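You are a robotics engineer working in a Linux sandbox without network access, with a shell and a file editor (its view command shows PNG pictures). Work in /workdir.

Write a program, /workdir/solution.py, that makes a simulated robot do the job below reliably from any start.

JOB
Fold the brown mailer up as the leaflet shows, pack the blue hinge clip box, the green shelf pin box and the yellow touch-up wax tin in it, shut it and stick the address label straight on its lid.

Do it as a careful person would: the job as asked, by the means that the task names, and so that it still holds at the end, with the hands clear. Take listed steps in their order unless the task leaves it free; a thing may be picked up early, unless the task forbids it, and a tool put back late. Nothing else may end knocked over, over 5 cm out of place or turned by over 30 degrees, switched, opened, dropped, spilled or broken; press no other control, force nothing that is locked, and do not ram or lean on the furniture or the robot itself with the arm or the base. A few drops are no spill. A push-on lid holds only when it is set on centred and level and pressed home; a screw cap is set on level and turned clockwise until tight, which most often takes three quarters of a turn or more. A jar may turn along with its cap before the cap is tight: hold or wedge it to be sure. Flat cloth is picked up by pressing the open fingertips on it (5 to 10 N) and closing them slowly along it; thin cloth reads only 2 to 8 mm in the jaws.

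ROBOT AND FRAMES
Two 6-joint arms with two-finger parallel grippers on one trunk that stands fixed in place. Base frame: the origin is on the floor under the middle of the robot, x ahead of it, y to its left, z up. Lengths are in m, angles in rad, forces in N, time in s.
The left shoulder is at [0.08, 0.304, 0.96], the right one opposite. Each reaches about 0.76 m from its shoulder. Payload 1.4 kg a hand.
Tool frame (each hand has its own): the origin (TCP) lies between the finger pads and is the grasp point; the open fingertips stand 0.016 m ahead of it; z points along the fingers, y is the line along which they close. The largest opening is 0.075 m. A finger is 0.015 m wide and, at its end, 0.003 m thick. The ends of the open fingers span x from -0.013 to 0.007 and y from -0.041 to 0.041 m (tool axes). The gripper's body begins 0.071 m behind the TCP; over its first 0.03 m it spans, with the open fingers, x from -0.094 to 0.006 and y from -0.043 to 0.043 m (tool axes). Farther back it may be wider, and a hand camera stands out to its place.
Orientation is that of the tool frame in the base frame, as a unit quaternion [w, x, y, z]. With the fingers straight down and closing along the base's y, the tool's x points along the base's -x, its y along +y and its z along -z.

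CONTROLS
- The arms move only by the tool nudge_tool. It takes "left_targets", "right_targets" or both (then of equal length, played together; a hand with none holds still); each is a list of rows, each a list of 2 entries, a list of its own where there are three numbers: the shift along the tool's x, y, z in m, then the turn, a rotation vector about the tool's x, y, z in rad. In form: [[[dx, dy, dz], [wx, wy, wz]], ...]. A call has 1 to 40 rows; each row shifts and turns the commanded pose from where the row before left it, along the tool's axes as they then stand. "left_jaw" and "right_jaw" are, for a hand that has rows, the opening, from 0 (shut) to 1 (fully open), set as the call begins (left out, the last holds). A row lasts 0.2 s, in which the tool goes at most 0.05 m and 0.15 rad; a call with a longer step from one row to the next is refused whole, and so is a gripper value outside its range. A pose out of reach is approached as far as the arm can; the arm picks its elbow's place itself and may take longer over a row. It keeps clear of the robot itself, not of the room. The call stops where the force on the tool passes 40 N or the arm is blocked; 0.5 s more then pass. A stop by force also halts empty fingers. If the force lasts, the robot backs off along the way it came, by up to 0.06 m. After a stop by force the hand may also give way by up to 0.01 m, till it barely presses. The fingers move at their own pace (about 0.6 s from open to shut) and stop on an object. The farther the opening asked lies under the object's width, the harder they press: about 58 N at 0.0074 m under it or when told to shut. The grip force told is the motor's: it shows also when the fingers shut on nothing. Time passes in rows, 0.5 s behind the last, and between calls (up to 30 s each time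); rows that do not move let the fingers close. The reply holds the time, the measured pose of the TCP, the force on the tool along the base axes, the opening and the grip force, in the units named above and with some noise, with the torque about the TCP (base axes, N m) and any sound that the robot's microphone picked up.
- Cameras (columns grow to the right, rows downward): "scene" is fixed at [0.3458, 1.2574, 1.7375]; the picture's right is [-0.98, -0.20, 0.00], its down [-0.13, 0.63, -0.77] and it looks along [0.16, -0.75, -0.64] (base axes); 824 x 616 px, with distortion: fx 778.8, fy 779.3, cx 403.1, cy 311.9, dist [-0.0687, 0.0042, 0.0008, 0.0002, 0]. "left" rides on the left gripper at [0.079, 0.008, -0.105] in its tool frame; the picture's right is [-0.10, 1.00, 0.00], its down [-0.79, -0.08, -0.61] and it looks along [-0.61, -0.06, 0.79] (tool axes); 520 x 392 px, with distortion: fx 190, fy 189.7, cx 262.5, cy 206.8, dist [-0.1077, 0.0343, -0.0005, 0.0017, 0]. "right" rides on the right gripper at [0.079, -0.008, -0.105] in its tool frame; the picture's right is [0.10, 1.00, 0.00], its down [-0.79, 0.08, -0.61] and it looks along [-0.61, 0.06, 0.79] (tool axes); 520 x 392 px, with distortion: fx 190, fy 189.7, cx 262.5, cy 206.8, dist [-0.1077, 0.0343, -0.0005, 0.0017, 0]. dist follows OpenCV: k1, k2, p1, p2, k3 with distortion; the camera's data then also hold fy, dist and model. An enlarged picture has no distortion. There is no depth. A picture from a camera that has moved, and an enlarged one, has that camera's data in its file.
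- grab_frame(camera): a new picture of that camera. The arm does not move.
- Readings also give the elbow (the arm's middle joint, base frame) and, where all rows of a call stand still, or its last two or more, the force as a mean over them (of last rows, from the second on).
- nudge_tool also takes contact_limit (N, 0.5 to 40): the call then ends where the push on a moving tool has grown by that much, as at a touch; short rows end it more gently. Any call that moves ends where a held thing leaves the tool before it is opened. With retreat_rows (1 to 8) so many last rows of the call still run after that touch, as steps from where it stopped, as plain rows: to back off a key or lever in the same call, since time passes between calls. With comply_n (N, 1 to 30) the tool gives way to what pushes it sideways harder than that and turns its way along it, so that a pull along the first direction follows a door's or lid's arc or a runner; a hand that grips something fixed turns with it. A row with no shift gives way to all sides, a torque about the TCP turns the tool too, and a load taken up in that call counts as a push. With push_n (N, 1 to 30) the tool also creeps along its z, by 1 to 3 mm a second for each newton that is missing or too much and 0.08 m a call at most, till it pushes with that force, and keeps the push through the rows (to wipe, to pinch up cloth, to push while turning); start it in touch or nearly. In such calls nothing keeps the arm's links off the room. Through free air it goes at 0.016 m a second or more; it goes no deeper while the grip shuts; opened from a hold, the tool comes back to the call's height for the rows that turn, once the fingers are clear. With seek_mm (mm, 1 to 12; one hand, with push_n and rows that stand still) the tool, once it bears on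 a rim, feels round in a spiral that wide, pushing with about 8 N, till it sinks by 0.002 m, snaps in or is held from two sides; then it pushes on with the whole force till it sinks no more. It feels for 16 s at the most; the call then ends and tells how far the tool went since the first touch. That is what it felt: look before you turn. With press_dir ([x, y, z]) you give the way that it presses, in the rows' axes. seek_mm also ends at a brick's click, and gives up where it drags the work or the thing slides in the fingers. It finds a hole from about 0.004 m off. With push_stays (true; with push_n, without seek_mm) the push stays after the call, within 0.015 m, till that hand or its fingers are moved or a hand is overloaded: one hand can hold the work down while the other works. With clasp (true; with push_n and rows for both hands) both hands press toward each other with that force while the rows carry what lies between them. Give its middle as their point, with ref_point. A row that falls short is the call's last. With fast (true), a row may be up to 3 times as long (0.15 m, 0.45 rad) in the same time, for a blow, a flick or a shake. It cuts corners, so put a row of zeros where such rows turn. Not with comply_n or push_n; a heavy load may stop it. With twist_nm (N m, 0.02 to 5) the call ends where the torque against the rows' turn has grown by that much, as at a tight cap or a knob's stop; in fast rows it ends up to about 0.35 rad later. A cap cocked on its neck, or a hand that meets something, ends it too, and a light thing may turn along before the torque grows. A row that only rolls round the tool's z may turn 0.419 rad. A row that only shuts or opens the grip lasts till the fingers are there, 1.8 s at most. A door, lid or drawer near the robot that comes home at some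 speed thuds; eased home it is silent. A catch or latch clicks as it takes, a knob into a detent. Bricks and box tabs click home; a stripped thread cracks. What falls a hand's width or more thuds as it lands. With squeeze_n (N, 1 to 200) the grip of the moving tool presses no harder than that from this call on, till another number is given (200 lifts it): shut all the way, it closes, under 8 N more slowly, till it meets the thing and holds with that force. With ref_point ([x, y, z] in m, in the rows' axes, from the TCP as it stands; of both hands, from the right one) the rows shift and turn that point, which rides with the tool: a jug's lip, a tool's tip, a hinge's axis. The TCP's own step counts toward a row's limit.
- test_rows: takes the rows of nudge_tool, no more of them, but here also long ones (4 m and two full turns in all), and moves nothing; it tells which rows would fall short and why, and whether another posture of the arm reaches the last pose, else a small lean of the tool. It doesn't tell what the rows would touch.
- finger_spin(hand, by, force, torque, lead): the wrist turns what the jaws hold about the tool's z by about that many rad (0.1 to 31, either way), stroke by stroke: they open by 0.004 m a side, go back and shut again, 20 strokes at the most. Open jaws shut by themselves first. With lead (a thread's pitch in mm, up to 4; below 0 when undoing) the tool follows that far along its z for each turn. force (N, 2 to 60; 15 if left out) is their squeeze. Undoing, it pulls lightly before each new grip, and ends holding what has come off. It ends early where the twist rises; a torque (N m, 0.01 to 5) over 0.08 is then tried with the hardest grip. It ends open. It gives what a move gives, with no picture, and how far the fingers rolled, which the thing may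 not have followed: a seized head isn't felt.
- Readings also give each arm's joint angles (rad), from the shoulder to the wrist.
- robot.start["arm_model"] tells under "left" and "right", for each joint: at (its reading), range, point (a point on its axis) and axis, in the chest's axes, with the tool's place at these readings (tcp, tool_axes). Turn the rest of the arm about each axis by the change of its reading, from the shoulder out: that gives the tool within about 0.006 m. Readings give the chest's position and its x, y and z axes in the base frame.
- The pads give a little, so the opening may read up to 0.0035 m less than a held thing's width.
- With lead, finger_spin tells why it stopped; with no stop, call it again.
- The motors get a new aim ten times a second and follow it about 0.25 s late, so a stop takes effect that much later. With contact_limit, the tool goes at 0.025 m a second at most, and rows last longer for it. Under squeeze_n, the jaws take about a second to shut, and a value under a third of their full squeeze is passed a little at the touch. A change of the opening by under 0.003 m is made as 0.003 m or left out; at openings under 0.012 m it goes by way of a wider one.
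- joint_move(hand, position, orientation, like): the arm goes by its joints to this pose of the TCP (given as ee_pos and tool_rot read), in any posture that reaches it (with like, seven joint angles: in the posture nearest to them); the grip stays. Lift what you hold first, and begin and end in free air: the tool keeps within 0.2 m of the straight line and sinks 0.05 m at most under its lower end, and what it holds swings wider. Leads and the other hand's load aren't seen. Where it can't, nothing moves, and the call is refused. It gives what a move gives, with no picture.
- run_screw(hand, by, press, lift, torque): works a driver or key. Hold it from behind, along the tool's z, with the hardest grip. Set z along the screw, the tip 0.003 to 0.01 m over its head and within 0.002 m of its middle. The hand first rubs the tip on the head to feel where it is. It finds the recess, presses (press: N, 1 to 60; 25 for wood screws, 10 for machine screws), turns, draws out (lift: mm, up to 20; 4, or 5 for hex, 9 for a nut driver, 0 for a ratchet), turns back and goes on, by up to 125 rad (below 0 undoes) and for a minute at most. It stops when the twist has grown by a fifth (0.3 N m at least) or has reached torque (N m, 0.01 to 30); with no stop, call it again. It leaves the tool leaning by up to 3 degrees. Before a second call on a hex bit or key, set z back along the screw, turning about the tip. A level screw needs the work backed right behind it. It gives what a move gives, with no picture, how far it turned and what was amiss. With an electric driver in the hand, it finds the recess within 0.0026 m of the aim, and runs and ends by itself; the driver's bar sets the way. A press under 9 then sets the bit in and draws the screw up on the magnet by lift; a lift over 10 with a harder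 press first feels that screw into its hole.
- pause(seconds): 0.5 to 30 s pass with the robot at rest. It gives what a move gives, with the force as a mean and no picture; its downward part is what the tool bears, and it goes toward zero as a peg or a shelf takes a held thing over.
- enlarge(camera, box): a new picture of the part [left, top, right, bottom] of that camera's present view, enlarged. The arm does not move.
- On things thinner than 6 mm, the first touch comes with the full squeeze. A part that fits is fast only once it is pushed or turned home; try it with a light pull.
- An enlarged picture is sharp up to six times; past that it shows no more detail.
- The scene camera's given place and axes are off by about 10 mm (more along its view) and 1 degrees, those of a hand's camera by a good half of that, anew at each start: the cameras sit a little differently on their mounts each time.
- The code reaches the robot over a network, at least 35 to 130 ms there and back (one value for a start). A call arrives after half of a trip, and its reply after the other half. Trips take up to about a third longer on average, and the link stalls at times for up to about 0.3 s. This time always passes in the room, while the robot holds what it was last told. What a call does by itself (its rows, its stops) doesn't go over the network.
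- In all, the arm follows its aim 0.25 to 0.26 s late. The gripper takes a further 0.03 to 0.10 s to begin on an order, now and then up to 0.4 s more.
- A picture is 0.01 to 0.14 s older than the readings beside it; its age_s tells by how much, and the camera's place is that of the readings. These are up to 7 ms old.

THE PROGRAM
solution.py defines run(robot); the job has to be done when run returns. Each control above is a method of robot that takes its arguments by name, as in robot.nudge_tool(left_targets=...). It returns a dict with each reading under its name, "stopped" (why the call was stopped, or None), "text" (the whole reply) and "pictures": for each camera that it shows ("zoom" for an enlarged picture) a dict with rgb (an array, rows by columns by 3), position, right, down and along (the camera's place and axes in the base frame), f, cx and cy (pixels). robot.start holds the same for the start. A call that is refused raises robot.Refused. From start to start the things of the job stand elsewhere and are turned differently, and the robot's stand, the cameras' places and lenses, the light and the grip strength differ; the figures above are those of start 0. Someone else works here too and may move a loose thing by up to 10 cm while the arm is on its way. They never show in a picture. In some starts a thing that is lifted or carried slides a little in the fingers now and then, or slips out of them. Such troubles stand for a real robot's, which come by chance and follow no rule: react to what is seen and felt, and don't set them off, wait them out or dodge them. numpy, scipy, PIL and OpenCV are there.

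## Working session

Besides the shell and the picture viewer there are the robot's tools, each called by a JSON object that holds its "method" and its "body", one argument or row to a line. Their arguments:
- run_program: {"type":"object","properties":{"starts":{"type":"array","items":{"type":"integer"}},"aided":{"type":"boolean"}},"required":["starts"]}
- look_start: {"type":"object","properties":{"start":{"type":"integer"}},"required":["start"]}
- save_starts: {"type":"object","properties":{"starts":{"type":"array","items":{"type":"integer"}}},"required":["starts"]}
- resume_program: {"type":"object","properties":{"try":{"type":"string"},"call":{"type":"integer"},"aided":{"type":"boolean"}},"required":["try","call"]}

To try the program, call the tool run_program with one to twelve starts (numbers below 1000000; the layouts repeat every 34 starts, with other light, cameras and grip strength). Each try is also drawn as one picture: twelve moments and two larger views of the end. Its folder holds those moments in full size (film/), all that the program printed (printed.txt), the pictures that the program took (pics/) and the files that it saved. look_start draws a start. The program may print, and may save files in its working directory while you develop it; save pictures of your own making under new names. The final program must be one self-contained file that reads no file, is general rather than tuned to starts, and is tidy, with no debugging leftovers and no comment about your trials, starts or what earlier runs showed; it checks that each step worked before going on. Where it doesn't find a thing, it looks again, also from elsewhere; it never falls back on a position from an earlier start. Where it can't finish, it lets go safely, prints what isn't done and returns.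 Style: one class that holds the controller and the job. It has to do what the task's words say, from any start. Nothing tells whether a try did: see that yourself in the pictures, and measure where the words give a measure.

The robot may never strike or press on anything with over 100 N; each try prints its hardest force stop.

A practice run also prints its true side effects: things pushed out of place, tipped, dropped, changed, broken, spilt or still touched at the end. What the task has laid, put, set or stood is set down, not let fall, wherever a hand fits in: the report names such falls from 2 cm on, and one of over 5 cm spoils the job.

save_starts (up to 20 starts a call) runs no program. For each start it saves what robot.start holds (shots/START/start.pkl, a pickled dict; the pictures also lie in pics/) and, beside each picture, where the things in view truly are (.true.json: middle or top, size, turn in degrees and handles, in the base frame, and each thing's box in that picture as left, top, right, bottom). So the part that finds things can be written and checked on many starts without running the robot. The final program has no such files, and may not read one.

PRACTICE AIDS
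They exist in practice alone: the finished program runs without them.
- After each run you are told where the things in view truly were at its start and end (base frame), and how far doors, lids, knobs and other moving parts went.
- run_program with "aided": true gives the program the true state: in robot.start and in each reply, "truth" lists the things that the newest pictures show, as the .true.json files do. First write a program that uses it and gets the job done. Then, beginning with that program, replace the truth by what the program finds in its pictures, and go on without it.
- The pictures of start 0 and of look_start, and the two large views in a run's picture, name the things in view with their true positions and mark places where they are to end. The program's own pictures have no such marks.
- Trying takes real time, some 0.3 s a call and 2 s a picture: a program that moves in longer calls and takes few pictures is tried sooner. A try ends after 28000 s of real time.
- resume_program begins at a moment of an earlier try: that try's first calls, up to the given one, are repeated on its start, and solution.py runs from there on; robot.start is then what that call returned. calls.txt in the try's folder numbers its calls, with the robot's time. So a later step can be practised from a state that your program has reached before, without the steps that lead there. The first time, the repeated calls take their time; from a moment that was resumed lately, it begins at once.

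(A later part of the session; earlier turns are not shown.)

```bash
cd /workdir && cat src/a_base.py src/b_mailer.py src/c_vision.py
```

```text
"""Folds a roll-end mailer from its flat blank, packs three things in it, shuts it and labels it.

The box frame lies on the bench under the middle of the mailer's base: X to the right seen from the front wall,
Y toward the lid, Z up. Lengths are in m, forces in N, fold angles and headings in degrees.
"""
from types import SimpleNamespace

import cv2
import numpy as np
from scipy.optimize import least_squares
from scipy.spatial.transform import Rotation

HANDS = ('left', 'right')
SIDE = {'left': -1, 'right': 1}
OTHER = {'left': 'right', 'right': 'left'}
BENCH = 0.74
CARD = 0.003
OPENING = 0.075
TIP = np.array([-0.001, 0, 0.016])
JOINTS = [0, 1, 3, 4, 5, 6]
STIFFNESS = np.array([80, 80, 80, 10, 10, 10.0])
FLEX = np.array([3.3, 0.4, 1.8, 6, 5.5, 6]) * 1e-3
FRICTION_LAG = np.array([4, 13, 7, 6, 7, 7]) * 1e-3
STRAIGHTEST = 0.7
UP = np.array([0, 0, 1.0])


# ---------------------------------------------------------------- poses

def unit(v):
    v = np.asarray(v, float)
    return v / np.linalg.norm(v)


def cos_sin(deg):
    return np.cos(np.radians(deg)), np.sin(np.radians(deg))


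def rexp(w):
    return cv2.Rodrigues(np.asarray(w, float).reshape(3, 1))[0]


def rlog(R):
    return Rotation.from_matrix(R).as_rotvec()


def turn_z(deg):
    return rexp([0, 0, np.radians(deg)])


def pose(R=np.eye(3), p=(0, 0, 0)):
    M = np.eye(4)
    M[:3, :3], M[:3, 3] = R, p
    return M


def on_bench(x, y, heading):
    return pose(turn_z(heading), [x, y, BENCH])


def heading_of(M):
    return np.degrees(np.arctan2(M[1, 0], M[0, 0]))


def wrap(deg, period=360):
    return (deg + period / 2) % period - period / 2


def inverse(M):
    return pose(M[:3, :3].T, -M[:3, :3].T @ M[:3, 3])


def apply(M, points):
    return np.asarray(points, float) @ M[:3, :3].T + M[:3, 3]


def nearest_rotation(A):
    U, _, V = np.linalg.svd(A)
    return U @ V


def axes(z, x):
    """The rotation with this z axis whose x axis is nearest to x."""
    z = unit(z)
    x = unit(np.asarray(x, float) - z * np.dot(x, z))
    return np.column_stack([x, np.cross(z, x), z])


def lean(toward, tilt):
    """A direction that points down and leans by tilt toward the given heading."""
    (ca, sa), (ct, st) = cos_sin(toward), cos_sin(tilt)
    return np.array([st * ca, st * sa, -ct])


def tip_at(p, R, point=TIP):
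    return pose(R, np.asarray(p, float) - R @ point)


def between(A, B, s):
    R = A[:3, :3] @ rexp(s * rlog(A[:3, :3].T @ B[:3, :3]))
    return tip_at((1 - s) * apply(A, TIP) + s * apply(B, TIP), R)


def gap(A, B):
    """How far the fingertip goes and the tool turns from one pose to the other."""
    return np.linalg.norm(apply(A, TIP) - apply(B, TIP)), np.linalg.norm(rlog(A[:3, :3].T @ B[:3, :3]))


# ---------------------------------------------------------------- arm model

def arm_model(data, chest):
    return SimpleNamespace(
        at=np.array(data['at'])[JOINTS], limits=np.array(data['range'])[JOINTS],
        points=np.array(data['point'])[JOINTS] + chest, axes=np.array([unit(data['axis'][j]) for j in JOINTS]),
        tool=pose(nearest_rotation(np.array(data['tool_axes']).T), np.array(data['tcp']) + chest))


def forward(model, q):
    """The tool's pose, its Jacobian and the joints' places."""
    G, places, directions = np.eye(4), np.zeros((6, 3)), np.zeros((6, 3))
    for i in range(6):
        places[i], directions[i] = G[:3, :3] @ model.points[i] + G[:3, 3], G[:3, :3] @ model.axes[i]
        R = rexp(model.axes[i] * (q[i] - model.at[i]))
        G = G @ pose(R, model.points[i] - R @ model.points[i])
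    M = G @ model.tool
    return M, np.vstack([np.cross(directions, M[:3, 3] - places).T, directions.T]), places


def solve_joints(model, M, q, margin=0.0):
    """Joint angles near q for the pose M, and the error that is left."""
    for _ in range(40):
        F, J, _ = forward(model, q)
        e = np.r_[M[:3, 3] - F[:3, 3], 0.2 * rlog(M[:3, :3] @ F[:3, :3].T)]
        if np.abs(e).max() < 1e-4:
            break
        J[3:] *= 0.2
        d = np.linalg.solve(J.T @ J + 1e-4 * np.eye(6), J.T @ e)
        q = np.clip(q + d * min(1, 0.5 / np.abs(d).max()), model.limits[:, 0] + margin, model.limits[:, 1] - margin)
    return q, np.linalg.norm(e)


# ---------------------------------------------------------------- the mailer

WALL_Y, EAR_X, OUTER_X, TOP_X, INNER_X, RIM_X = 0.0555, 0.0947, 0.0982, 0.1574, 0.1642, 0.221
LID_Y, WING_X, TUCK_Y = 0.1145, 0.087, 0.222
WALL_HEIGHT = 0.061


def mirrored(outline):
    return [(-x, y) for x, y in outline][::-1]


def rounded(cx, cy, r, first, last, n):
    return [(cx + r * np.cos(a), cy + r * np.sin(a)) for a in np.radians(np.linspace(first, last, n))]


def cut_panels():
    """Each panel's parent, a point on its crease, the crease's axis and its outline in the flat blank."""
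    def both(half):
        return half + mirrored(half)
    table = {
        'base': (None, None, None, both([(OUTER_X, -WALL_Y), (OUTER_X, WALL_Y)])),
        'front wall': ('base', (0, -WALL_Y), (-1, 0),
                       both(rounded(0, -0.114, 0.0105, 70, 0, 3) + [(EAR_X, -0.114), (EAR_X, -WALL_Y)])),
        'back wall': ('base', (0, WALL_Y), (1, 0), both([(EAR_X, WALL_Y), (EAR_X, LID_Y)])),
        'lid': ('back wall', (0, LID_Y), (1, 0), both([(WING_X, LID_Y), (WING_X, TUCK_Y)])),
        'tuck flap': ('lid', (0, TUCK_Y), (1, 0), both([(0.0825, TUCK_Y)] + rounded(0.0585, 0.252, 0.024, 0, 90, 5)))}
    ear = [(EAR_X, 0.0587), (0.147, 0.0587), (0.147, 0.097), (0.124, 0.111), (EAR_X, 0.1125)]
    wing = [(WING_X, 0.117), (0.1, 0.121), (0.115, 0.133), (0.128, 0.149), (0.137, 0.162), (0.137, 0.198),
            (WING_X, 0.216)]
    for hand, s in SIDE.items():
        for name, parent, x, outline in (
                ('front ear', 'front wall', EAR_X, [(x, -y) for x, y in ear][::-1]),
                ('back ear', 'back wall', EAR_X, ear),
                ('outer wall', 'base', OUTER_X, [(OUTER_X, -0.057), (TOP_X, -0.057), (TOP_X, 0.057), (OUTER_X, 0.057)]),
                ('wall top', f'{hand} outer wall', TOP_X,
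                 [(TOP_X, -0.055), (INNER_X, -0.055), (INNER_X, 0.055), (TOP_X, 0.055)]),
                ('inner wall', f'{hand} wall top', INNER_X,
                 [(INNER_X, -0.0535), (RIM_X, -0.05), (RIM_X, 0.05), (INNER_X, 0.0535)]),
                ('wing', 'lid', WING_X, wing)):
            table[f'{hand} {name}'] = (parent, (s * x, 0), (0, -s), outline if s > 0 else mirrored(outline))
    return {name: SimpleNamespace(parent=row[0], point=row[1], axis=row[2], outline=row[3])
            for name, row in table.items()}


PANELS = cut_panels()
NAMES = list(PANELS)
CUT, CREASE, SLOT, SLIT, FOLD = range(5)


def carried_by(name):
    return [] if name == 'base' else carried_by(PANELS[name].parent) + [name]


def panel_frames(angles):
    """Where each panel's part of the flat blank lies in the box frame at these fold angles."""
    frames = {'base': np.eye(4)}
    for name in NAMES[1:]:
        panel = PANELS[name]
        R, p = rexp(np.radians(angles.get(name, 0)) * np.array([*panel.axis, 0])), np.array([*panel.point, CARD / 2])
        frames[name] = frames[panel.parent] @ pose(R, p - R @ p)
    return frames


def rim_pieces(step=0.012):
    """The panels' rims in short pieces: each one's panel, ends, kind and the panel beyond it."""
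    rows = []

    def add(panel, a, b, kind, beyond=-1):
        n = max(1, round(np.linalg.norm(np.subtract(b, a)) / step))
        points = np.linspace(a, b, n + 1)
        rows.extend((panel, *points[i], *points[i + 1], kind, beyond) for i in range(n))

    def on_crease(panel, ends):
        return all(abs((x - panel.point[0]) * panel.axis[1] - (y - panel.point[1]) * panel.axis[0]) < 1e-5
                   for x, y in ends)

    for k, (name, panel) in enumerate(PANELS.items()):
        for ends in zip(panel.outline, panel.outline[1:] + panel.outline[:1]):
            children = [j for j, p in enumerate(PANELS.values()) if p.parent == name and on_crease(p, ends)]
            if panel.parent and on_crease(panel, ends):
                add(k, *ends, CREASE, NAMES.index(panel.parent))
            elif children:
                add(k, *ends, CREASE, children[0])
            elif np.linalg.norm(np.subtract(*ends)) > 0.004:
                add(k, *ends, SLIT if all(abs(x) < 0.158 and 0.056 < abs(y) < 0.059 for x, y in ends) else CUT)
    for sx in (1, -1):
        for sy in (1, -1):
            slot = [(sx * x, sy * y) for x, y in ((0.089, 0.0175), (0.089, 0.041), (0.094, 0.041), (0.094, 0.0175))]
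            slot = slot[::sx * sy]
            for ends in zip(slot, slot[1:] + slot[:1]):
                add(0, *ends, SLOT)
    rows = np.array(rows)
    a, b = rows[:, 1:3], rows[:, 3:5]
    along = (b - a) / np.linalg.norm(b - a, axis=1)[:, None]
    return SimpleNamespace(panel=rows[:, 0].astype(int), a=a, b=b, outward=np.c_[along[:, 1], -along[:, 0]],
                           kind=rows[:, 5].astype(int), beyond=rows[:, 6].astype(int))


RIMS = rim_pieces()
HULLS = [cv2.convexHull(np.float32(p.outline))[:, 0].astype(float) for p in PANELS.values()]
CARRIES = {hinge: np.array([hinge in carried_by(n) for n in NAMES]) for hinge in NAMES[1:]}


def behind_card(points, eye, frames):
    """Which points lie behind a panel, seen from the eye."""
    hidden = np.zeros(len(points), bool)
    for frame, hull in zip(frames, HULLS):
        p, e = (apply(inverse(frame), x) - UP * CARD / 2 for x in (points, eye))
        k = np.nonzero((p[:, 2] * e[2] < 0) & (np.abs(p[:, 2]) > 0.002))[0]
        x = p[k, :2] + (e[:2] - p[k, :2]) * (p[k, 2] / (p[k, 2] - e[2]))[:, None]
        d = np.roll(hull, -1, 0) - hull
        d /= np.linalg.norm(d, axis=1)[:, None]
        hidden[k] |= (d[:, 0] * (x[:, None, 1] - hull[:, 1]) - d[:, 1] * (x[:, None, 0] - hull[:, 0]) > -0.001).all(1)
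    return hidden


# ---------------------------------------------------------------- pictures

def make_view(picture):
    """A picture with its camera, its log brightness, how brown it is and where it shows the dark hands."""
    rgb = picture['rgb']
    told = pose(nearest_rotation(np.column_stack([picture[k] for k in ('right', 'down', 'along')])),
                picture['position'])
    log = np.log(cv2.GaussianBlur(rgb.astype(np.float32), (0, 0), 0.7) + 4)
    bright = log.mean(2)
    brown = cv2.GaussianBlur(log[..., 0] - 0.5 * log[..., 1] - 0.5 * log[..., 2], (0, 0), 0.7)
    level, block = np.percentile(bright, 75), np.ones((7, 7), np.uint8)
    dark = ((bright < level - 0.85) & (brown < np.percentile(brown, 75) - 0.08)) | (bright < level - 1.3)
    dark = cv2.dilate(cv2.morphologyEx(np.uint8(dark), cv2.MORPH_OPEN, block), block)
    return SimpleNamespace(
        rgb=rgb, told=told, prior=told, pose=told, size=np.array(rgb.shape[1::-1]),
        focal=np.array([picture['f'], picture.get('fy', picture['f'])]), centre=np.array([picture['cx'], picture['cy']]),
        dist=np.array(picture.get('dist', np.zeros(5)), float), layers=np.dstack([bright, brown, np.float32(dark)]))


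def project(view, points):
    d = (np.asarray(points, float) - view.pose[:3, 3]) @ view.pose[:3, :3]
    depth = np.maximum(d[..., 2], 1e-3)
    x, y = d[..., 0] / depth, d[..., 1] / depth
    k1, k2, p1, p2, _ = view.dist
    r2 = np.minimum(x * x + y * y, 6)
    g = 1 + k1 * r2 + k2 * r2 * r2
    return np.stack([x * g + 2 * p1 * x * y + p2 * (r2 + 2 * x * x),
                     y * g + p1 * (r2 + 2 * y * y) + 2 * p2 * x * y], -1) * view.focal + view.centre


def in_picture(view, uv, margin=4):
    return ((uv > margin) & (uv < view.size - 1 - margin)).all(-1)


def sample(image, uv, fill=1):
    flat = np.clip(uv, -1e4, 1e4).astype(np.float32).reshape(uv.shape[0], -1, 2)
    out = cv2.remap(image, flat[..., 0], flat[..., 1], cv2.INTER_LINEAR, borderValue=(fill,) * 4)
    return out.reshape(uv.shape[:-1] + image.shape[2:])


def level_grid(x_range, y_range, z, cell):
    """Points of a level plane, rows along x and columns along y."""
    x, y = np.meshgrid(np.arange(*x_range, cell), np.arange(*y_range, cell), indexing='ij')
    return np.dstack([x, y, np.full_like(x, z)])


def blank_candidates(view, count=10, cell=0.005):
    """Poses at which the flat blank's outline lies best on the steps from bench colour to card colour."""
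    grid = level_grid((-0.05, 0.95), (-0.55, 0.65), BENCH, cell)
    layers = sample(view.layers, project(view, grid))
    seen = np.float32(layers[..., 2] < 0.05)
    weight = cv2.GaussianBlur(seen, (0, 0), 1.2)
    brown = cv2.GaussianBlur(layers[..., 1] * seen, (0, 0), 1.2) / (weight + 1e-3)
    slope = np.dstack(np.gradient(brown)) * (weight > 0.6)[..., None]
    slope = cv2.GaussianBlur(slope / np.hypot(np.linalg.norm(slope, axis=2), 0.008)[..., None], (0, 0), 1.2)
    cut = RIMS.kind == CUT
    middle, outward = (RIMS.a + RIMS.b)[cut] / 2, RIMS.outward[cut]
    spectra = [np.fft.rfft2(slope[..., i]) for i in range(2)]
    headings, scores = np.arange(-180, 180, 5), []
    for heading in headings:
        R = turn_z(heading)[:2, :2]
        stamp = np.zeros(slope.shape)
        np.add.at(stamp, tuple((np.round(middle @ R.T / cell).astype(int) % slope.shape[:2]).T), -outward @ R.T)
        scores.append(np.fft.irfft2(sum(spectra[i] * np.conj(np.fft.rfft2(stamp[..., i])) for i in range(2)),
                                    slope.shape[:2]))
    scores = np.array(scores)
    scores[:, (np.abs(grid[..., 0] - 0.43) > 0.27) | (np.abs(grid[..., 1] - 0.06) > 0.36)] = -np.inf
    found = []
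    for _ in range(count):
        k, i, j = np.unravel_index(scores.argmax(), scores.shape)
        found.append(on_bench(*grid[i, j, :2], headings[k]))
        scores[np.abs(wrap(headings - headings[k])) < 8, max(i - 3, 0):i + 4, max(j - 3, 0):j + 4] = -np.inf
    return found


def visible_rims(view, frames):
    """The rim pieces that the view shows: index, ends, kind and on which side of them the card lies."""
    eye, M = view.pose[:3, 3], frames[RIMS.panel]
    to_eye = np.einsum('nji,nj->ni', M[:, :3, :3], eye - M[:, :3, 3])
    to_eye -= np.c_[(RIMS.a + RIMS.b) / 2, np.full(len(M), CARD / 2)]
    from_above, facing = to_eye[:, 2] > 0, (to_eye[:, :2] * RIMS.outward).sum(1) > 0
    bent = (M[:, :3, 2] * frames[RIMS.beyond][:, :3, 2]).sum(1) < np.cos(np.radians(12))
    kind = np.where((RIMS.kind == CREASE) & bent, FOLD, RIMS.kind)
    height = np.where(from_above ^ (facing & (kind == CUT)), CARD, 0)
    a, b = (np.einsum('nij,nj->ni', M[:, :3, :3], np.c_[end, height]) + M[:, :3, 3] for end in (RIMS.a, RIMS.b))
    middle = (a + b) / 2
    k = np.nonzero(in_picture(view, project(view, a)) & in_picture(view, project(view, b))
                   & ((middle - eye) @ view.pose[:3, 2] > 0.03) & ((kind != CREASE) | (RIMS.beyond < RIMS.panel))
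                   & (np.abs(to_eye[:, 2]) > 0.06 * np.linalg.norm(to_eye, axis=1)))[0]
    k = k[~behind_card(middle[k], eye, frames)]
    return k, a[k], b[k], kind[k], np.where(from_above[k], 1, -1)


def edge_strength(view, a, b, kind, side, reach):
    """How much each line across a rim piece looks like that rim, pixel by pixel, and whether it is in the clear."""
    ua, ub = project(view, a), project(view, b)
    length = np.linalg.norm(ub - ua, axis=1)
    normal = (ub - ua)[:, ::-1] * [1, -1] / np.maximum(length, 1e-6)[:, None]
    uv = (ua[:, None, None] + (ub - ua)[:, None, None] * np.linspace(0.1, 0.9, 5)[:, None, None]
          + normal[:, None, None] * np.arange(-reach - 3, reach + 4)[:, None])
    bright, brown, dark = np.moveaxis(sample(view.layers, uv).mean(1), 2, 0)
    step = np.abs(bright[:, 4:-2] - bright[:, 2:-4])
    colour = (brown[:, 4:-2] - brown[:, 2:-4]) * side[:, None]
    groove = (bright[:, 6:] + bright[:, :-6]) / 2 - (bright[:, 2:-4] + bright[:, 3:-3] + bright[:, 4:-2]) / 3

    def level(x):
        return np.maximum(x, 0) / (1 + np.maximum(x, 0))
    kind = kind[:, None]
    strength = np.where(kind == CUT, 0.6 * level(colour / 0.02) + 0.4 * level(step / 0.08),
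                        np.where((kind == CREASE) | (kind == SLIT), level(groove / 0.03), level(step / 0.06)))
    return strength, dark[:, 3:-3] < 0.1, normal, np.clip(length / 6, 0.2, 1.5)


def fit_mailer(views, box, angles, free=None, box_slack=(0.01, 0.05), camera_slack=(0.002, 0.006),
               widths=(12, 9, 6, 4, 3, 2, 1.5, 1.5)):
    """Moves the box, the free creases (name: slack in degrees) and the cameras till the rims lie on the edges seen."""
    free, angles = free or {}, dict(angles)
    first = 3 + len(free)
    slack = np.r_[box_slack[0], box_slack, np.radians(list(free.values())),
                  np.tile(np.repeat(camera_slack, 3), len(views))]
    moved = np.zeros(len(slack))
    result = SimpleNamespace(box=box, angles=angles, score=0, count=0, poses=[v.prior for v in views])
    for view in views:
        view.pose = view.prior
    for width in widths:
        local, reach, parts = panel_frames(angles), int(2.5 * width + 2), []
        frames = np.array([box @ local[n] for n in NAMES])
        for i, view in enumerate(views):
            k, a, b, kind, side = visible_rims(view, frames)
            if len(k) < 3:
                continue
            strength, clear, normal, weight = edge_strength(view, a, b, kind, side, reach)
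            P = (a + b) / 2
            G = np.stack([((project(view, P + e) - project(view, P)) * normal).sum(1) for e in np.eye(3) * 1e-4], 1) * 1e4
            J = np.zeros((len(k), len(slack)))
            J[:, :2], J[:, 2] = G[:, :2], np.cross(P - box[:3, 3], G)[:, 2]
            for c, name in enumerate(free):
                M, panel = box @ local[name], PANELS[name]
                lever = np.cross(P - apply(M, [*panel.point, CARD / 2]), G)
                J[:, 3 + c] = CARRIES[name][RIMS.panel[k]] * (lever @ M[:3, :3] @ [*panel.axis, 0])
            J[:, first + 6 * i:first + 6 * i + 6] = -np.c_[G, np.cross(P - view.pose[:3, 3], G)]
            parts.append((J, strength ** 2 * clear, weight, clear[:, reach], k))
        if not parts:
            return result
        J, strength, weight, clear, k = (np.concatenate(x) for x in zip(*parts))
        offsets, step = np.arange(-reach, reach + 1), np.zeros(len(slack))
        for _ in range(6):
            near = np.exp(-0.5 * ((offsets - (J @ step)[:, None]) / width) ** 2)
            mass = (strength * near).sum(1)
            target = (strength * near * offsets).sum(1) / (mass + 1e-9)
            w = weight * mass / (mass + 0.03 * near.sum(1) + 0.1) / (width ** 2 + 1) / 2
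            information = J.T @ (w[:, None] * J) + np.diag(slack ** -2.0)
            step = np.linalg.solve(information, J.T @ (w * target) - moved / slack ** 2)
        moved += step
        box = pose(rexp(UP * step[2]) @ box[:3, :3], box[:3, 3] + [*step[:2], 0])
        for c, name in enumerate(free):
            angles[name] = angles.get(name, 0) + np.degrees(step[3 + c])
        for view, c in zip(views, step[first:].reshape(-1, 6)):
            view.pose = pose(rexp(c[3:]) @ view.pose[:3, :3], view.pose[:3, 3] + c[:3])
    hit = np.sqrt((strength * (np.abs(offsets - (J @ step)[:, None]) < 1.6)).max(1))
    weight = weight * clear
    result.box, result.poses, result.covariance = box, [v.pose for v in views], np.linalg.inv(information)
    result.score, result.count = (hit * weight).sum() / (weight.sum() + 5), weight.sum()
    result.hit, result.weight, result.panel = hit, weight, RIMS.panel[k]
    return result


def locate_blank(view):
    """The flat blank anywhere in a view whose camera is known only roughly."""
    fits = [fit_mailer([view], box, {}, box_slack=(0.03, 0.15), camera_slack=(0.012, 0.05),
                       widths=(9, 7, 5, 4, 3, 2, 1.5, 1.5)) for box in blank_candidates(view)]
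    return max(fits, key=lambda f: (f.score - 0.3) * f.count)
```

```bash
cd /workdir && cat src/d_control.py src/z_dev.py
```

```text
class Unfinished(Exception):
    """A step could not be done."""


class MailerJob:
    """The two arms' controller and the job that it does."""

    def __init__(self, robot):
        self.robot, self.reading = robot, robot.start
        self.arms = {}
        for hand in HANDS:
            model = arm_model(robot.start['arm_model'][hand], np.array(robot.start['chest position']))
            self.arms[hand] = SimpleNamespace(model=model, offset=np.zeros(6), mount=np.eye(4), jaw=1.0)
            self.adopt(hand)
        self.scene_error = np.eye(4)
        self.box, self.angles = None, {}
        self.sightings, self.survey = [], []

    # ------------------------------------------------------------ moving

    def call(self, control, **arguments):
        reply = getattr(self.robot, control)(**arguments)
        if 'left_ee_pos' in reply:
            self.reading = reply
        return reply

    def read_joints(self, hand):
        return np.array(self.reading[f'{hand}_joint angles'])[JOINTS]

    def read_pose(self, hand):
        w, x, y, z = self.reading[f'{hand}_tool_rot']
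        return pose(Rotation.from_quat([x, y, z, w]).as_matrix(), self.reading[f'{hand}_ee_pos'])

    def correction(self, hand, q, offset):
        """What turns a pose reckoned from the motors into the true one."""
        model = self.arms[hand].model
        return forward(model, q + offset)[0] @ inverse(forward(model, q)[0])

    def torques(self, hand):
        """The joints' outside load, from how far they stand off their command."""
        arm, q = self.arms[hand], self.read_joints(hand)
        return STIFFNESS * (solve_joints(arm.model, arm.sent, q)[0] - q - arm.lag)

    def true_pose(self, hand):
        offset = self.arms[hand].offset - FLEX * self.torques(hand)
        return self.correction(hand, self.read_joints(hand), offset) @ self.read_pose(hand)

    def felt(self, hand):
        """The force with which the fingertip pushes."""
        M, J, _ = forward(self.arms[hand].model, self.read_joints(hand))
        J = J[:3] + np.cross(J[3:].T, M[:3, :3] @ TIP).T
        trust = 1 / (STIFFNESS * FRICTION_LAG)
        return np.linalg.lstsq(J.T * trust[:, None], trust * self.torques(hand), rcond=None)[0]

    def adopt(self, hand):
        """Takes the hand's present pose as its aim, as the robot does after a stop."""
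        arm = self.arms[hand]
        arm.sent, arm.lag, arm.force, arm.adrift = self.read_pose(hand), np.zeros(6), np.zeros(3), True
        arm.aim, arm.q = self.true_pose(hand), self.read_joints(hand) + arm.offset

    def command_for(self, hand, aim, force):
        """The pose to ask for so that the soft, sticky joints bring the fingertip to the aim and push with the force."""
        arm = self.arms[hand]
        q, _ = solve_joints(arm.model, aim, arm.q)
        arm.lag = np.clip(arm.lag + 4 * (q - arm.q), -FRICTION_LAG, FRICTION_LAG)
        arm.q, arm.aim, arm.force = q, aim, force
        torque = forward(arm.model, q)[1].T @ np.r_[force, np.cross(aim[:3, :3] @ TIP, force)]
        asked = q - arm.offset + torque * (1 / STIFFNESS + FLEX) + arm.lag
        return forward(arm.model, np.clip(asked, arm.model.limits[:, 0] + 0.01, arm.model.limits[:, 1] - 0.01))[0]

    def go(self, paths, speed=0.22, jaws=None, still=0, **options):
        """Plays a path of poses, or of poses with forces, for each hand named. Tells whether it ran to its end."""
        jaws, steps = jaws or {}, {}
        for hand in {**paths, **jaws}:
            arm, path = self.arms[hand], paths.get(hand, [])
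            steps[hand] = [(arm.aim, arm.force)] + [(w, np.zeros(3)) if isinstance(w, np.ndarray) else w for w in path]
        legs = max(2, *map(len, steps.values()))
        steps = {hand: s + s[-1:] * (legs - len(s)) for hand, s in steps.items()}
        commands = {hand: [self.arms[hand].sent] for hand in steps}
        for i in range(legs - 1):
            need = max(max(far / speed, turn / 0.68, np.linalg.norm(s[i + 1][1] - s[i][1]) / 20)
                       for s in steps.values() for far, turn in [gap(s[i][0], s[i + 1][0])])
            count = max(1, int(np.ceil(need / 0.2 - 1e-6)))
            for u in np.arange(1, count + 1) / count:
                wanted = {hand: self.command_for(hand, between(s[i][0], s[i + 1][0], u),
                                                 (1 - u) * s[i][1] + u * s[i + 1][1]) for hand, s in steps.items()}
                parts = max(int(max((far + 0.016 * turn) / 0.049, turn / 0.148)) + 1
                            for hand in steps for far, turn in [gap(commands[hand][-1], wanted[hand])])
                for hand, c in commands.items():
                    c += [between(c[-1], wanted[hand], (k + 1) / parts) for k in range(parts)]
        return self.send({hand: c + c[-1:] * still for hand, c in commands.items()}, jaws, options)

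    def send(self, commands, jaws, options):
        for first in range(0, len(next(iter(commands.values()))) - 1, 40):
            arguments = dict(options)
            for hand, c in commands.items():
                c = c[first:first + 41]
                shifts = [inverse(a) @ b for a, b in zip(c, c[1:])]
                arguments[f'{hand}_targets'] = [[d[:3, 3].tolist(), rlog(d[:3, :3]).tolist()] for d in shifts]
                self.arms[hand].sent = c[-1]
                if hand in jaws and first == 0:
                    arguments[f'{hand}_jaw'] = self.arms[hand].jaw = float(np.clip(jaws[hand], 0, 1))
            reply = self.call('nudge_tool', **arguments)
            short = [hand for hand in HANDS if reply['stopped'] or f'{hand} hand out of reach' in reply['text']]
            if short:
                holding = {hand: [(arm.aim, arm.force)] for hand, arm in self.arms.items()
                           if hand in short and hand not in commands and arm.force.any()}
                for hand in HANDS:
                    if hand in short:
                        self.adopt(hand)
                    elif hand in commands and first + 41 < len(commands[hand]):
                        sent = self.arms[hand].sent
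                        self.adopt(hand)
                        self.arms[hand].sent = sent
                if holding:
                    self.go(holding)
                return False
        return True

    def anchor(self, hand):
        """In free air: gives the robot an absolute aim again after a stop has left it in doubt."""
        arm = self.arms[hand]
        if arm.adrift:
            x, y, z, w = Rotation.from_matrix(arm.sent[:3, :3]).as_quat().tolist()
            self.call('joint_move', hand=hand, position=arm.sent[:3, 3].tolist(), orientation=[w, x, y, z])
            arm.adrift = False

    def wait(self, seconds):
        self.call('pause', seconds=float(seconds))

    def within_reach(self, hand, aim):
        """The aim, leant away from the shoulder about its fingertip as far as the arm's length asks for."""
        model, tip = self.arms[hand].model, apply(aim, TIP)
        across = np.cross(unit((tip - model.points[0]) * [1, 1, 0]), UP)
        q = model.at
        for _ in range(12):
            q, error = solve_joints(model, aim, np.where(np.arange(6) == 2, np.maximum(q, 0.7), q))
            lack = 0.52 * (np.cos(q[2] / 2) - np.cos(STRAIGHTEST / 2)) + error
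            if lack < 0.001:
                break
            aim = tip_at(tip, rexp(across * min(lack / 0.25, 0.15)) @ aim[:3, :3])
        return aim

    def settle(self, hands, most=10, rounds=3, close=0.002, along=(1, 1, 1)):
        """Takes up the load that keeps the fingertips off their aims. Tells how far off they still are."""
        for left in range(rounds, -1, -1):
            off = {hand: (apply(self.arms[hand].aim, TIP) - apply(self.true_pose(hand), TIP)) * along for hand in hands}
            worst = max(map(np.linalg.norm, off.values()))
            if worst < close or not left:
                return worst
            paths = {}
            for hand in hands:
                arm = self.arms[hand]
                M, J, _ = forward(arm.model, arm.q)
                J = J[:3] + np.cross(J[3:].T, M[:3, :3] @ TIP).T
                more = np.linalg.solve(J * (1 / STIFFNESS + FLEX) @ J.T, off[hand]) * along
                paths[hand] = [(arm.aim, np.clip(arm.force + more, np.minimum(arm.force, -most), np.maximum(arm.force, most)))]
            self.go(paths, still=1)

    # ------------------------------------------------------------ seeing

    def view_of(self, camera, picture):
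        view = make_view(picture)
        view.camera = camera
        if camera in HANDS:
            view.q, view.sag = self.read_joints(camera), FLEX * self.torques(camera) * self.arms[camera].force.any()
        return self.corrected(view)

    def corrected(self, view):
        if view.camera in HANDS:
            arm = self.arms[view.camera]
            view.pose = view.prior = self.correction(view.camera, view.q, arm.offset - view.sag) @ view.told @ arm.mount
        else:
            view.pose = view.prior = self.scene_error @ view.told
        return view

    def look(self, camera):
        return self.view_of(camera, self.call('grab_frame', camera=camera)['pictures'][camera])

    def track(self, free=None, slack=(0.006, 0.05), cameras=HANDS):
        """Brings the box's pose and the free creases' angles up to date from new pictures."""
        fit = fit_mailer([self.look(c) for c in cameras], self.box, self.angles, free, slack)
        if fit.score > 0.42:
            self.box, self.angles = fit.box, fit.angles
        return fit

    def note_sighting(self, view, slack):
        """Measures where a hand's camera stands to the flat blank."""
        fit = fit_mailer([view], self.box, {}, box_slack=(1e-5, 1e-5), camera_slack=slack)
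        if fit.score < 0.5:
            fit = locate_blank(view)
            view.prior = self.box @ inverse(fit.box) @ fit.poses[0]
            if gap(view.prior, view.told)[1] > 0.3:
                return
        else:
            view.prior = fit.poses[0]
        fit = fit_mailer([view], self.box, {}, box_slack=(1e-5, 1e-5), camera_slack=(0.05, 0.2), widths=(3, 2, 1.5, 1.5))
        if fit.score > 0.48 and fit.count > 60:
            lever = apply(view.pose, [0, 0, 0.15]) - view.pose[:3, 3]
            swing = np.block([[np.eye(3), np.cross(np.eye(3), lever).T * -1], [np.zeros((3, 3)), np.eye(3)]])
            doubt = fit.covariance[3:, 3:] + swing @ np.diag(np.repeat([0.0007, 0.002], 3) ** 2) @ swing.T
            self.sightings.append(SimpleNamespace(hand=view.camera, q=view.q, told=view.told, box=self.box, pose=view.pose,
                                                  weight=np.linalg.inv(np.linalg.cholesky(doubt))))

    def solve_calibration(self):
        """Finds the joints' offsets, the cameras' mounting errors and the blank's pose that explain the sightings."""
        spread = np.r_[np.tile([0.01, 0.015, 0.02, 0.04, 0.04, 0.04, 0.006, 0.006, 0.008, 0.012, 0.012, 0.012], 2),
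                       0.1, 0.1, 0.5]

        def unpack(x):
            hands = {hand: (p[:6], pose(rexp(p[9:]), p[6:9])) for hand, p in zip(HANDS, x[:24].reshape(2, 12))}
            return hands, pose(rexp(UP * x[26]) @ self.box[:3, :3], self.box[:3, 3] + [*x[24:26], 0])

        def misfits(x):
            hands, box = unpack(x)
            out = []
            for s in self.sightings:
                offset, mount = hands[s.hand]
                camera = s.box @ inverse(box) @ self.correction(s.hand, s.q, offset) @ s.told @ mount
                out.append(s.weight @ np.r_[camera[:3, 3] - s.pose[:3, 3], rlog(camera[:3, :3] @ s.pose[:3, :3].T)])
            return np.array(out)

        x = np.zeros(27)
        while self.sightings:
            x = least_squares(lambda x: np.r_[misfits(x).ravel(), x / spread], x, x_scale=spread, loss='soft_l1',
                              f_scale=2, max_nfev=15, ftol=1e-4).x
            errors = np.linalg.norm(misfits(x), axis=1)
            if errors.max() < 7:
                break
            del self.sightings[errors.argmax()]
        hands, self.box = unpack(x)
        for hand, arm in self.arms.items():
            arm.q = arm.q - arm.offset + hands[hand][0]
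            arm.offset, arm.mount = hands[hand]
            arm.aim = forward(arm.model, arm.q)[0]
        self.misfit = errors

    def find_blank(self, views):
        fits = [locate_blank(view) for view in views]
        support = [sum((g.score - 0.3) * g.count for g in fits if np.less(gap(f.box, g.box), (0.07, 0.2)).all())
                   + 0.1 * f.score * f.count for f in fits]
        best = fits[int(np.argmax(support))]
        return best.box if best.score > 0.48 and best.count > 100 else None

    def survey_pose(self, hand, middle, toward, tilt, roll, x, out, height):
        s = -SIDE[hand]
        R = axes(lean(-s * toward, tilt), turn_z(s * roll) @ [-1, 0, 0])
        return tip_at([x, middle + s * out, BENCH + height], R)

    def calibrate(self):
        self.box = self.find_blank([self.view_of(c, p) for c, p in self.robot.start['pictures'].items()])
        x, middle = 0.41, np.clip(self.box[1, 3], -0.05, 0.1)
        for hand in HANDS:
            self.anchor(hand)
        stations = ((0, 10, 0, 0.03, 0.22, 0.22), (0, 0, -70, -0.03, 0.18, 0.15), (90, 35, -60, 0, 0.1, 0.12),
                    (90, 42, 0, 0.02, 0.08, 0.12), (0, 5, 25, 0.0, 0.12, 0.13), (20, 35, 0, 0.1, 0.11, 0.2),
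                    (0, 10, -25, 0.03, 0.3, 0.2))
        for i, (toward, tilt, roll, dx, out, height) in enumerate(stations):
            self.go({hand: [self.survey_pose(hand, middle, toward, tilt, roll, x + dx, out, height)] for hand in HANDS},
                    still=2)
            for hand in HANDS:
                view = self.look(hand)
                self.survey.append(view)
                self.note_sighting(view, (0.015, 0.06) if i < 2 else (0.008, 0.03))
            self.solve_calibration()


import pickle,base64,zlib,time
np.set_printoptions(precision=4,suppress=True,linewidth=200)
def fm(v,n=0): return '['+' '.join(f'{x:.{n}f}' for x in v)+']'
SHORT=lambda k:''.join(w[0] for w in k.split()) if ' ' in k else k
REC=[]
class Dev(MailerJob):
    def __init__(s,robot,ck=None):
        s.n=0; s.truth={}; s.warned=None
        if ck is None: super().__init__(robot)
        else:
            s.__dict__.update(pickle.loads(zlib.decompress(base64.b64decode(ck)))); s.robot=robot
        s.take(robot.start)
    def take(s,r):
        for t in r.get('truth',[]): s.truth[t['name'].replace('brown mailer ','')]=dict(t,n=s.n)
    def call(s,control,**a):
        try: r=super().call(control,**a)
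        except s.robot.Refused as e:
            print('   REFUSED',s.n,control,str(e)[:200]); raise
        s.n+=1; s.take(r)
        REC.append(dict(n=s.n,control=control,**{h:dict(q=s.read_joints(h),qd=s.arms[h].q-s.arms[h].offset,lag=s.arms[h].lag.copy(),sent=s.arms[h].sent,F=s.arms[h].force,read=s.read_pose(h),f=s.reading[h+'_force']) for h in HANDS}))
        if control in('nudge_tool','joint_move','pause'):
            ex=[l for l in r['text'].split('\n') if l and not l.startswith(('t:','left_','right_','stops so far','chest','left joints','right joints'))]
            if ex: print('   !!',s.n,' | '.join(ex)[:260])
        for c,p in (r.get('pictures') or {}).items():
            cam=a.get('camera',c); cv2.imwrite(f'p{s.n:03d}_{cam}.png',p['rgb'][:,:,::-1])
            v=s.view_of(cam,p)
            pickle.dump(dict({k:x for k,x in p.items() if k!='rgb'},cam=cam,prior=v.prior,q=getattr(v,'q',None),truth=s.truth,n=s.n,box=s.box,angles=s.angles),open(f'p{s.n:03d}_{cam}.pkl','wb'))
        return r
    def command_for(s,hand,aim,force):
        M=super().command_for(hand,aim,force); arm=s.arms[hand]; e=gap(forward(arm.model,arm.q)[0],aim)
        if (e[0]>0.002 or e[1]>0.02) and s.warned!=(s.n,hand): s.warned=(s.n,hand); print('   IK',s.n+1,hand,fm(e,3),fm(arm.q,2))
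        return M
    def track(s,*a,**k):
        f=super().track(*a,**k); free=(a[0] if a else k.get('free')) or {}
        print(f"{s.n:3d} track {f.score:.2f} n{f.count:.0f}",' '.join(f'{SHORT(n)}:{f.angles.get(n,0):.0f}' for n in free),'|',s.state()); return f
    def peek(s,h='left'): s.look(h); s.log('peek')
    def checkpoint(s,name):
        d={k:v for k,v in s.__dict__.items() if k not in('robot','survey','sightings','views')}; d['survey']=[]; d['sightings']=[]
        d['reading']={k:v for k,v in s.reading.items() if k not in('pictures','truth')}
        pickle.dump(d,open(f'ck_{name}.pkl','wb')); print(f'== {name} call {s.n} t={s.reading["t"]:.0f}')
    def tbox(s):
        m=s.truth['brown mailer']; return on_bench(*m['centre'][:2],m['yaw'])
    def now(s,n): return s.truth[n]['now']
    def state(s):
        if 'brown mailer' not in s.truth: return ''
        m=s.truth['brown mailer']; D=inverse(s.box)@s.tbox()
        return ' '.join(f"{SHORT(k)}={t['now']:.0f}" for k,t in sorted(s.truth.items()) if 'now' in t and t['n']==s.n and abs(t['now'])>1.5)+f" dbox{fm([*D[:2,3]*1e3,heading_of(D)])}"+(f" tilt{m['tilt']}" if m['tilt'] else '')
    def log(s,tag,h=None):
        o=''
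        if h:
            arm=s.arms[h]; M=s.true_pose(h); tip=apply(inverse(s.box)@M,TIP); c=apply(inverse(s.box)@arm.aim,TIP)
            F=s.felt(h)
            o=f"{h[0]} tip{fm(tip*1e3)} err{fm((tip-c)*1e3)} F{fm(s.box[:3,:3].T@F)}"
        print(f"{s.n:3d} {tag} {o}",s.state())
    def shot(s,p=(0,0,0.04),half=0.16):
        c=s.scene_pic; d=apply(s.box,p)-c['position']; z=d@c['along']; u=c['cx']+c['f']*(d@c['right'])/z; v=c['cy']+c['f']*(d@c['down'])/z; k=half*c['f']/z
        u=np.clip(u,k*1.33,823-k*1.33); v=np.clip(v,k,615-k)
        return s.call('enlarge',camera='scene',box=[int(b) for b in (u-k*1.33,v-k,u+k*1.33,v+k)])
def make(robot):
    d=Dev(robot,CK)
    if CK is None: d.scene_pic={k:v for k,v in robot.start['pictures']['scene'].items() if k!='rgb'}
    return d
```

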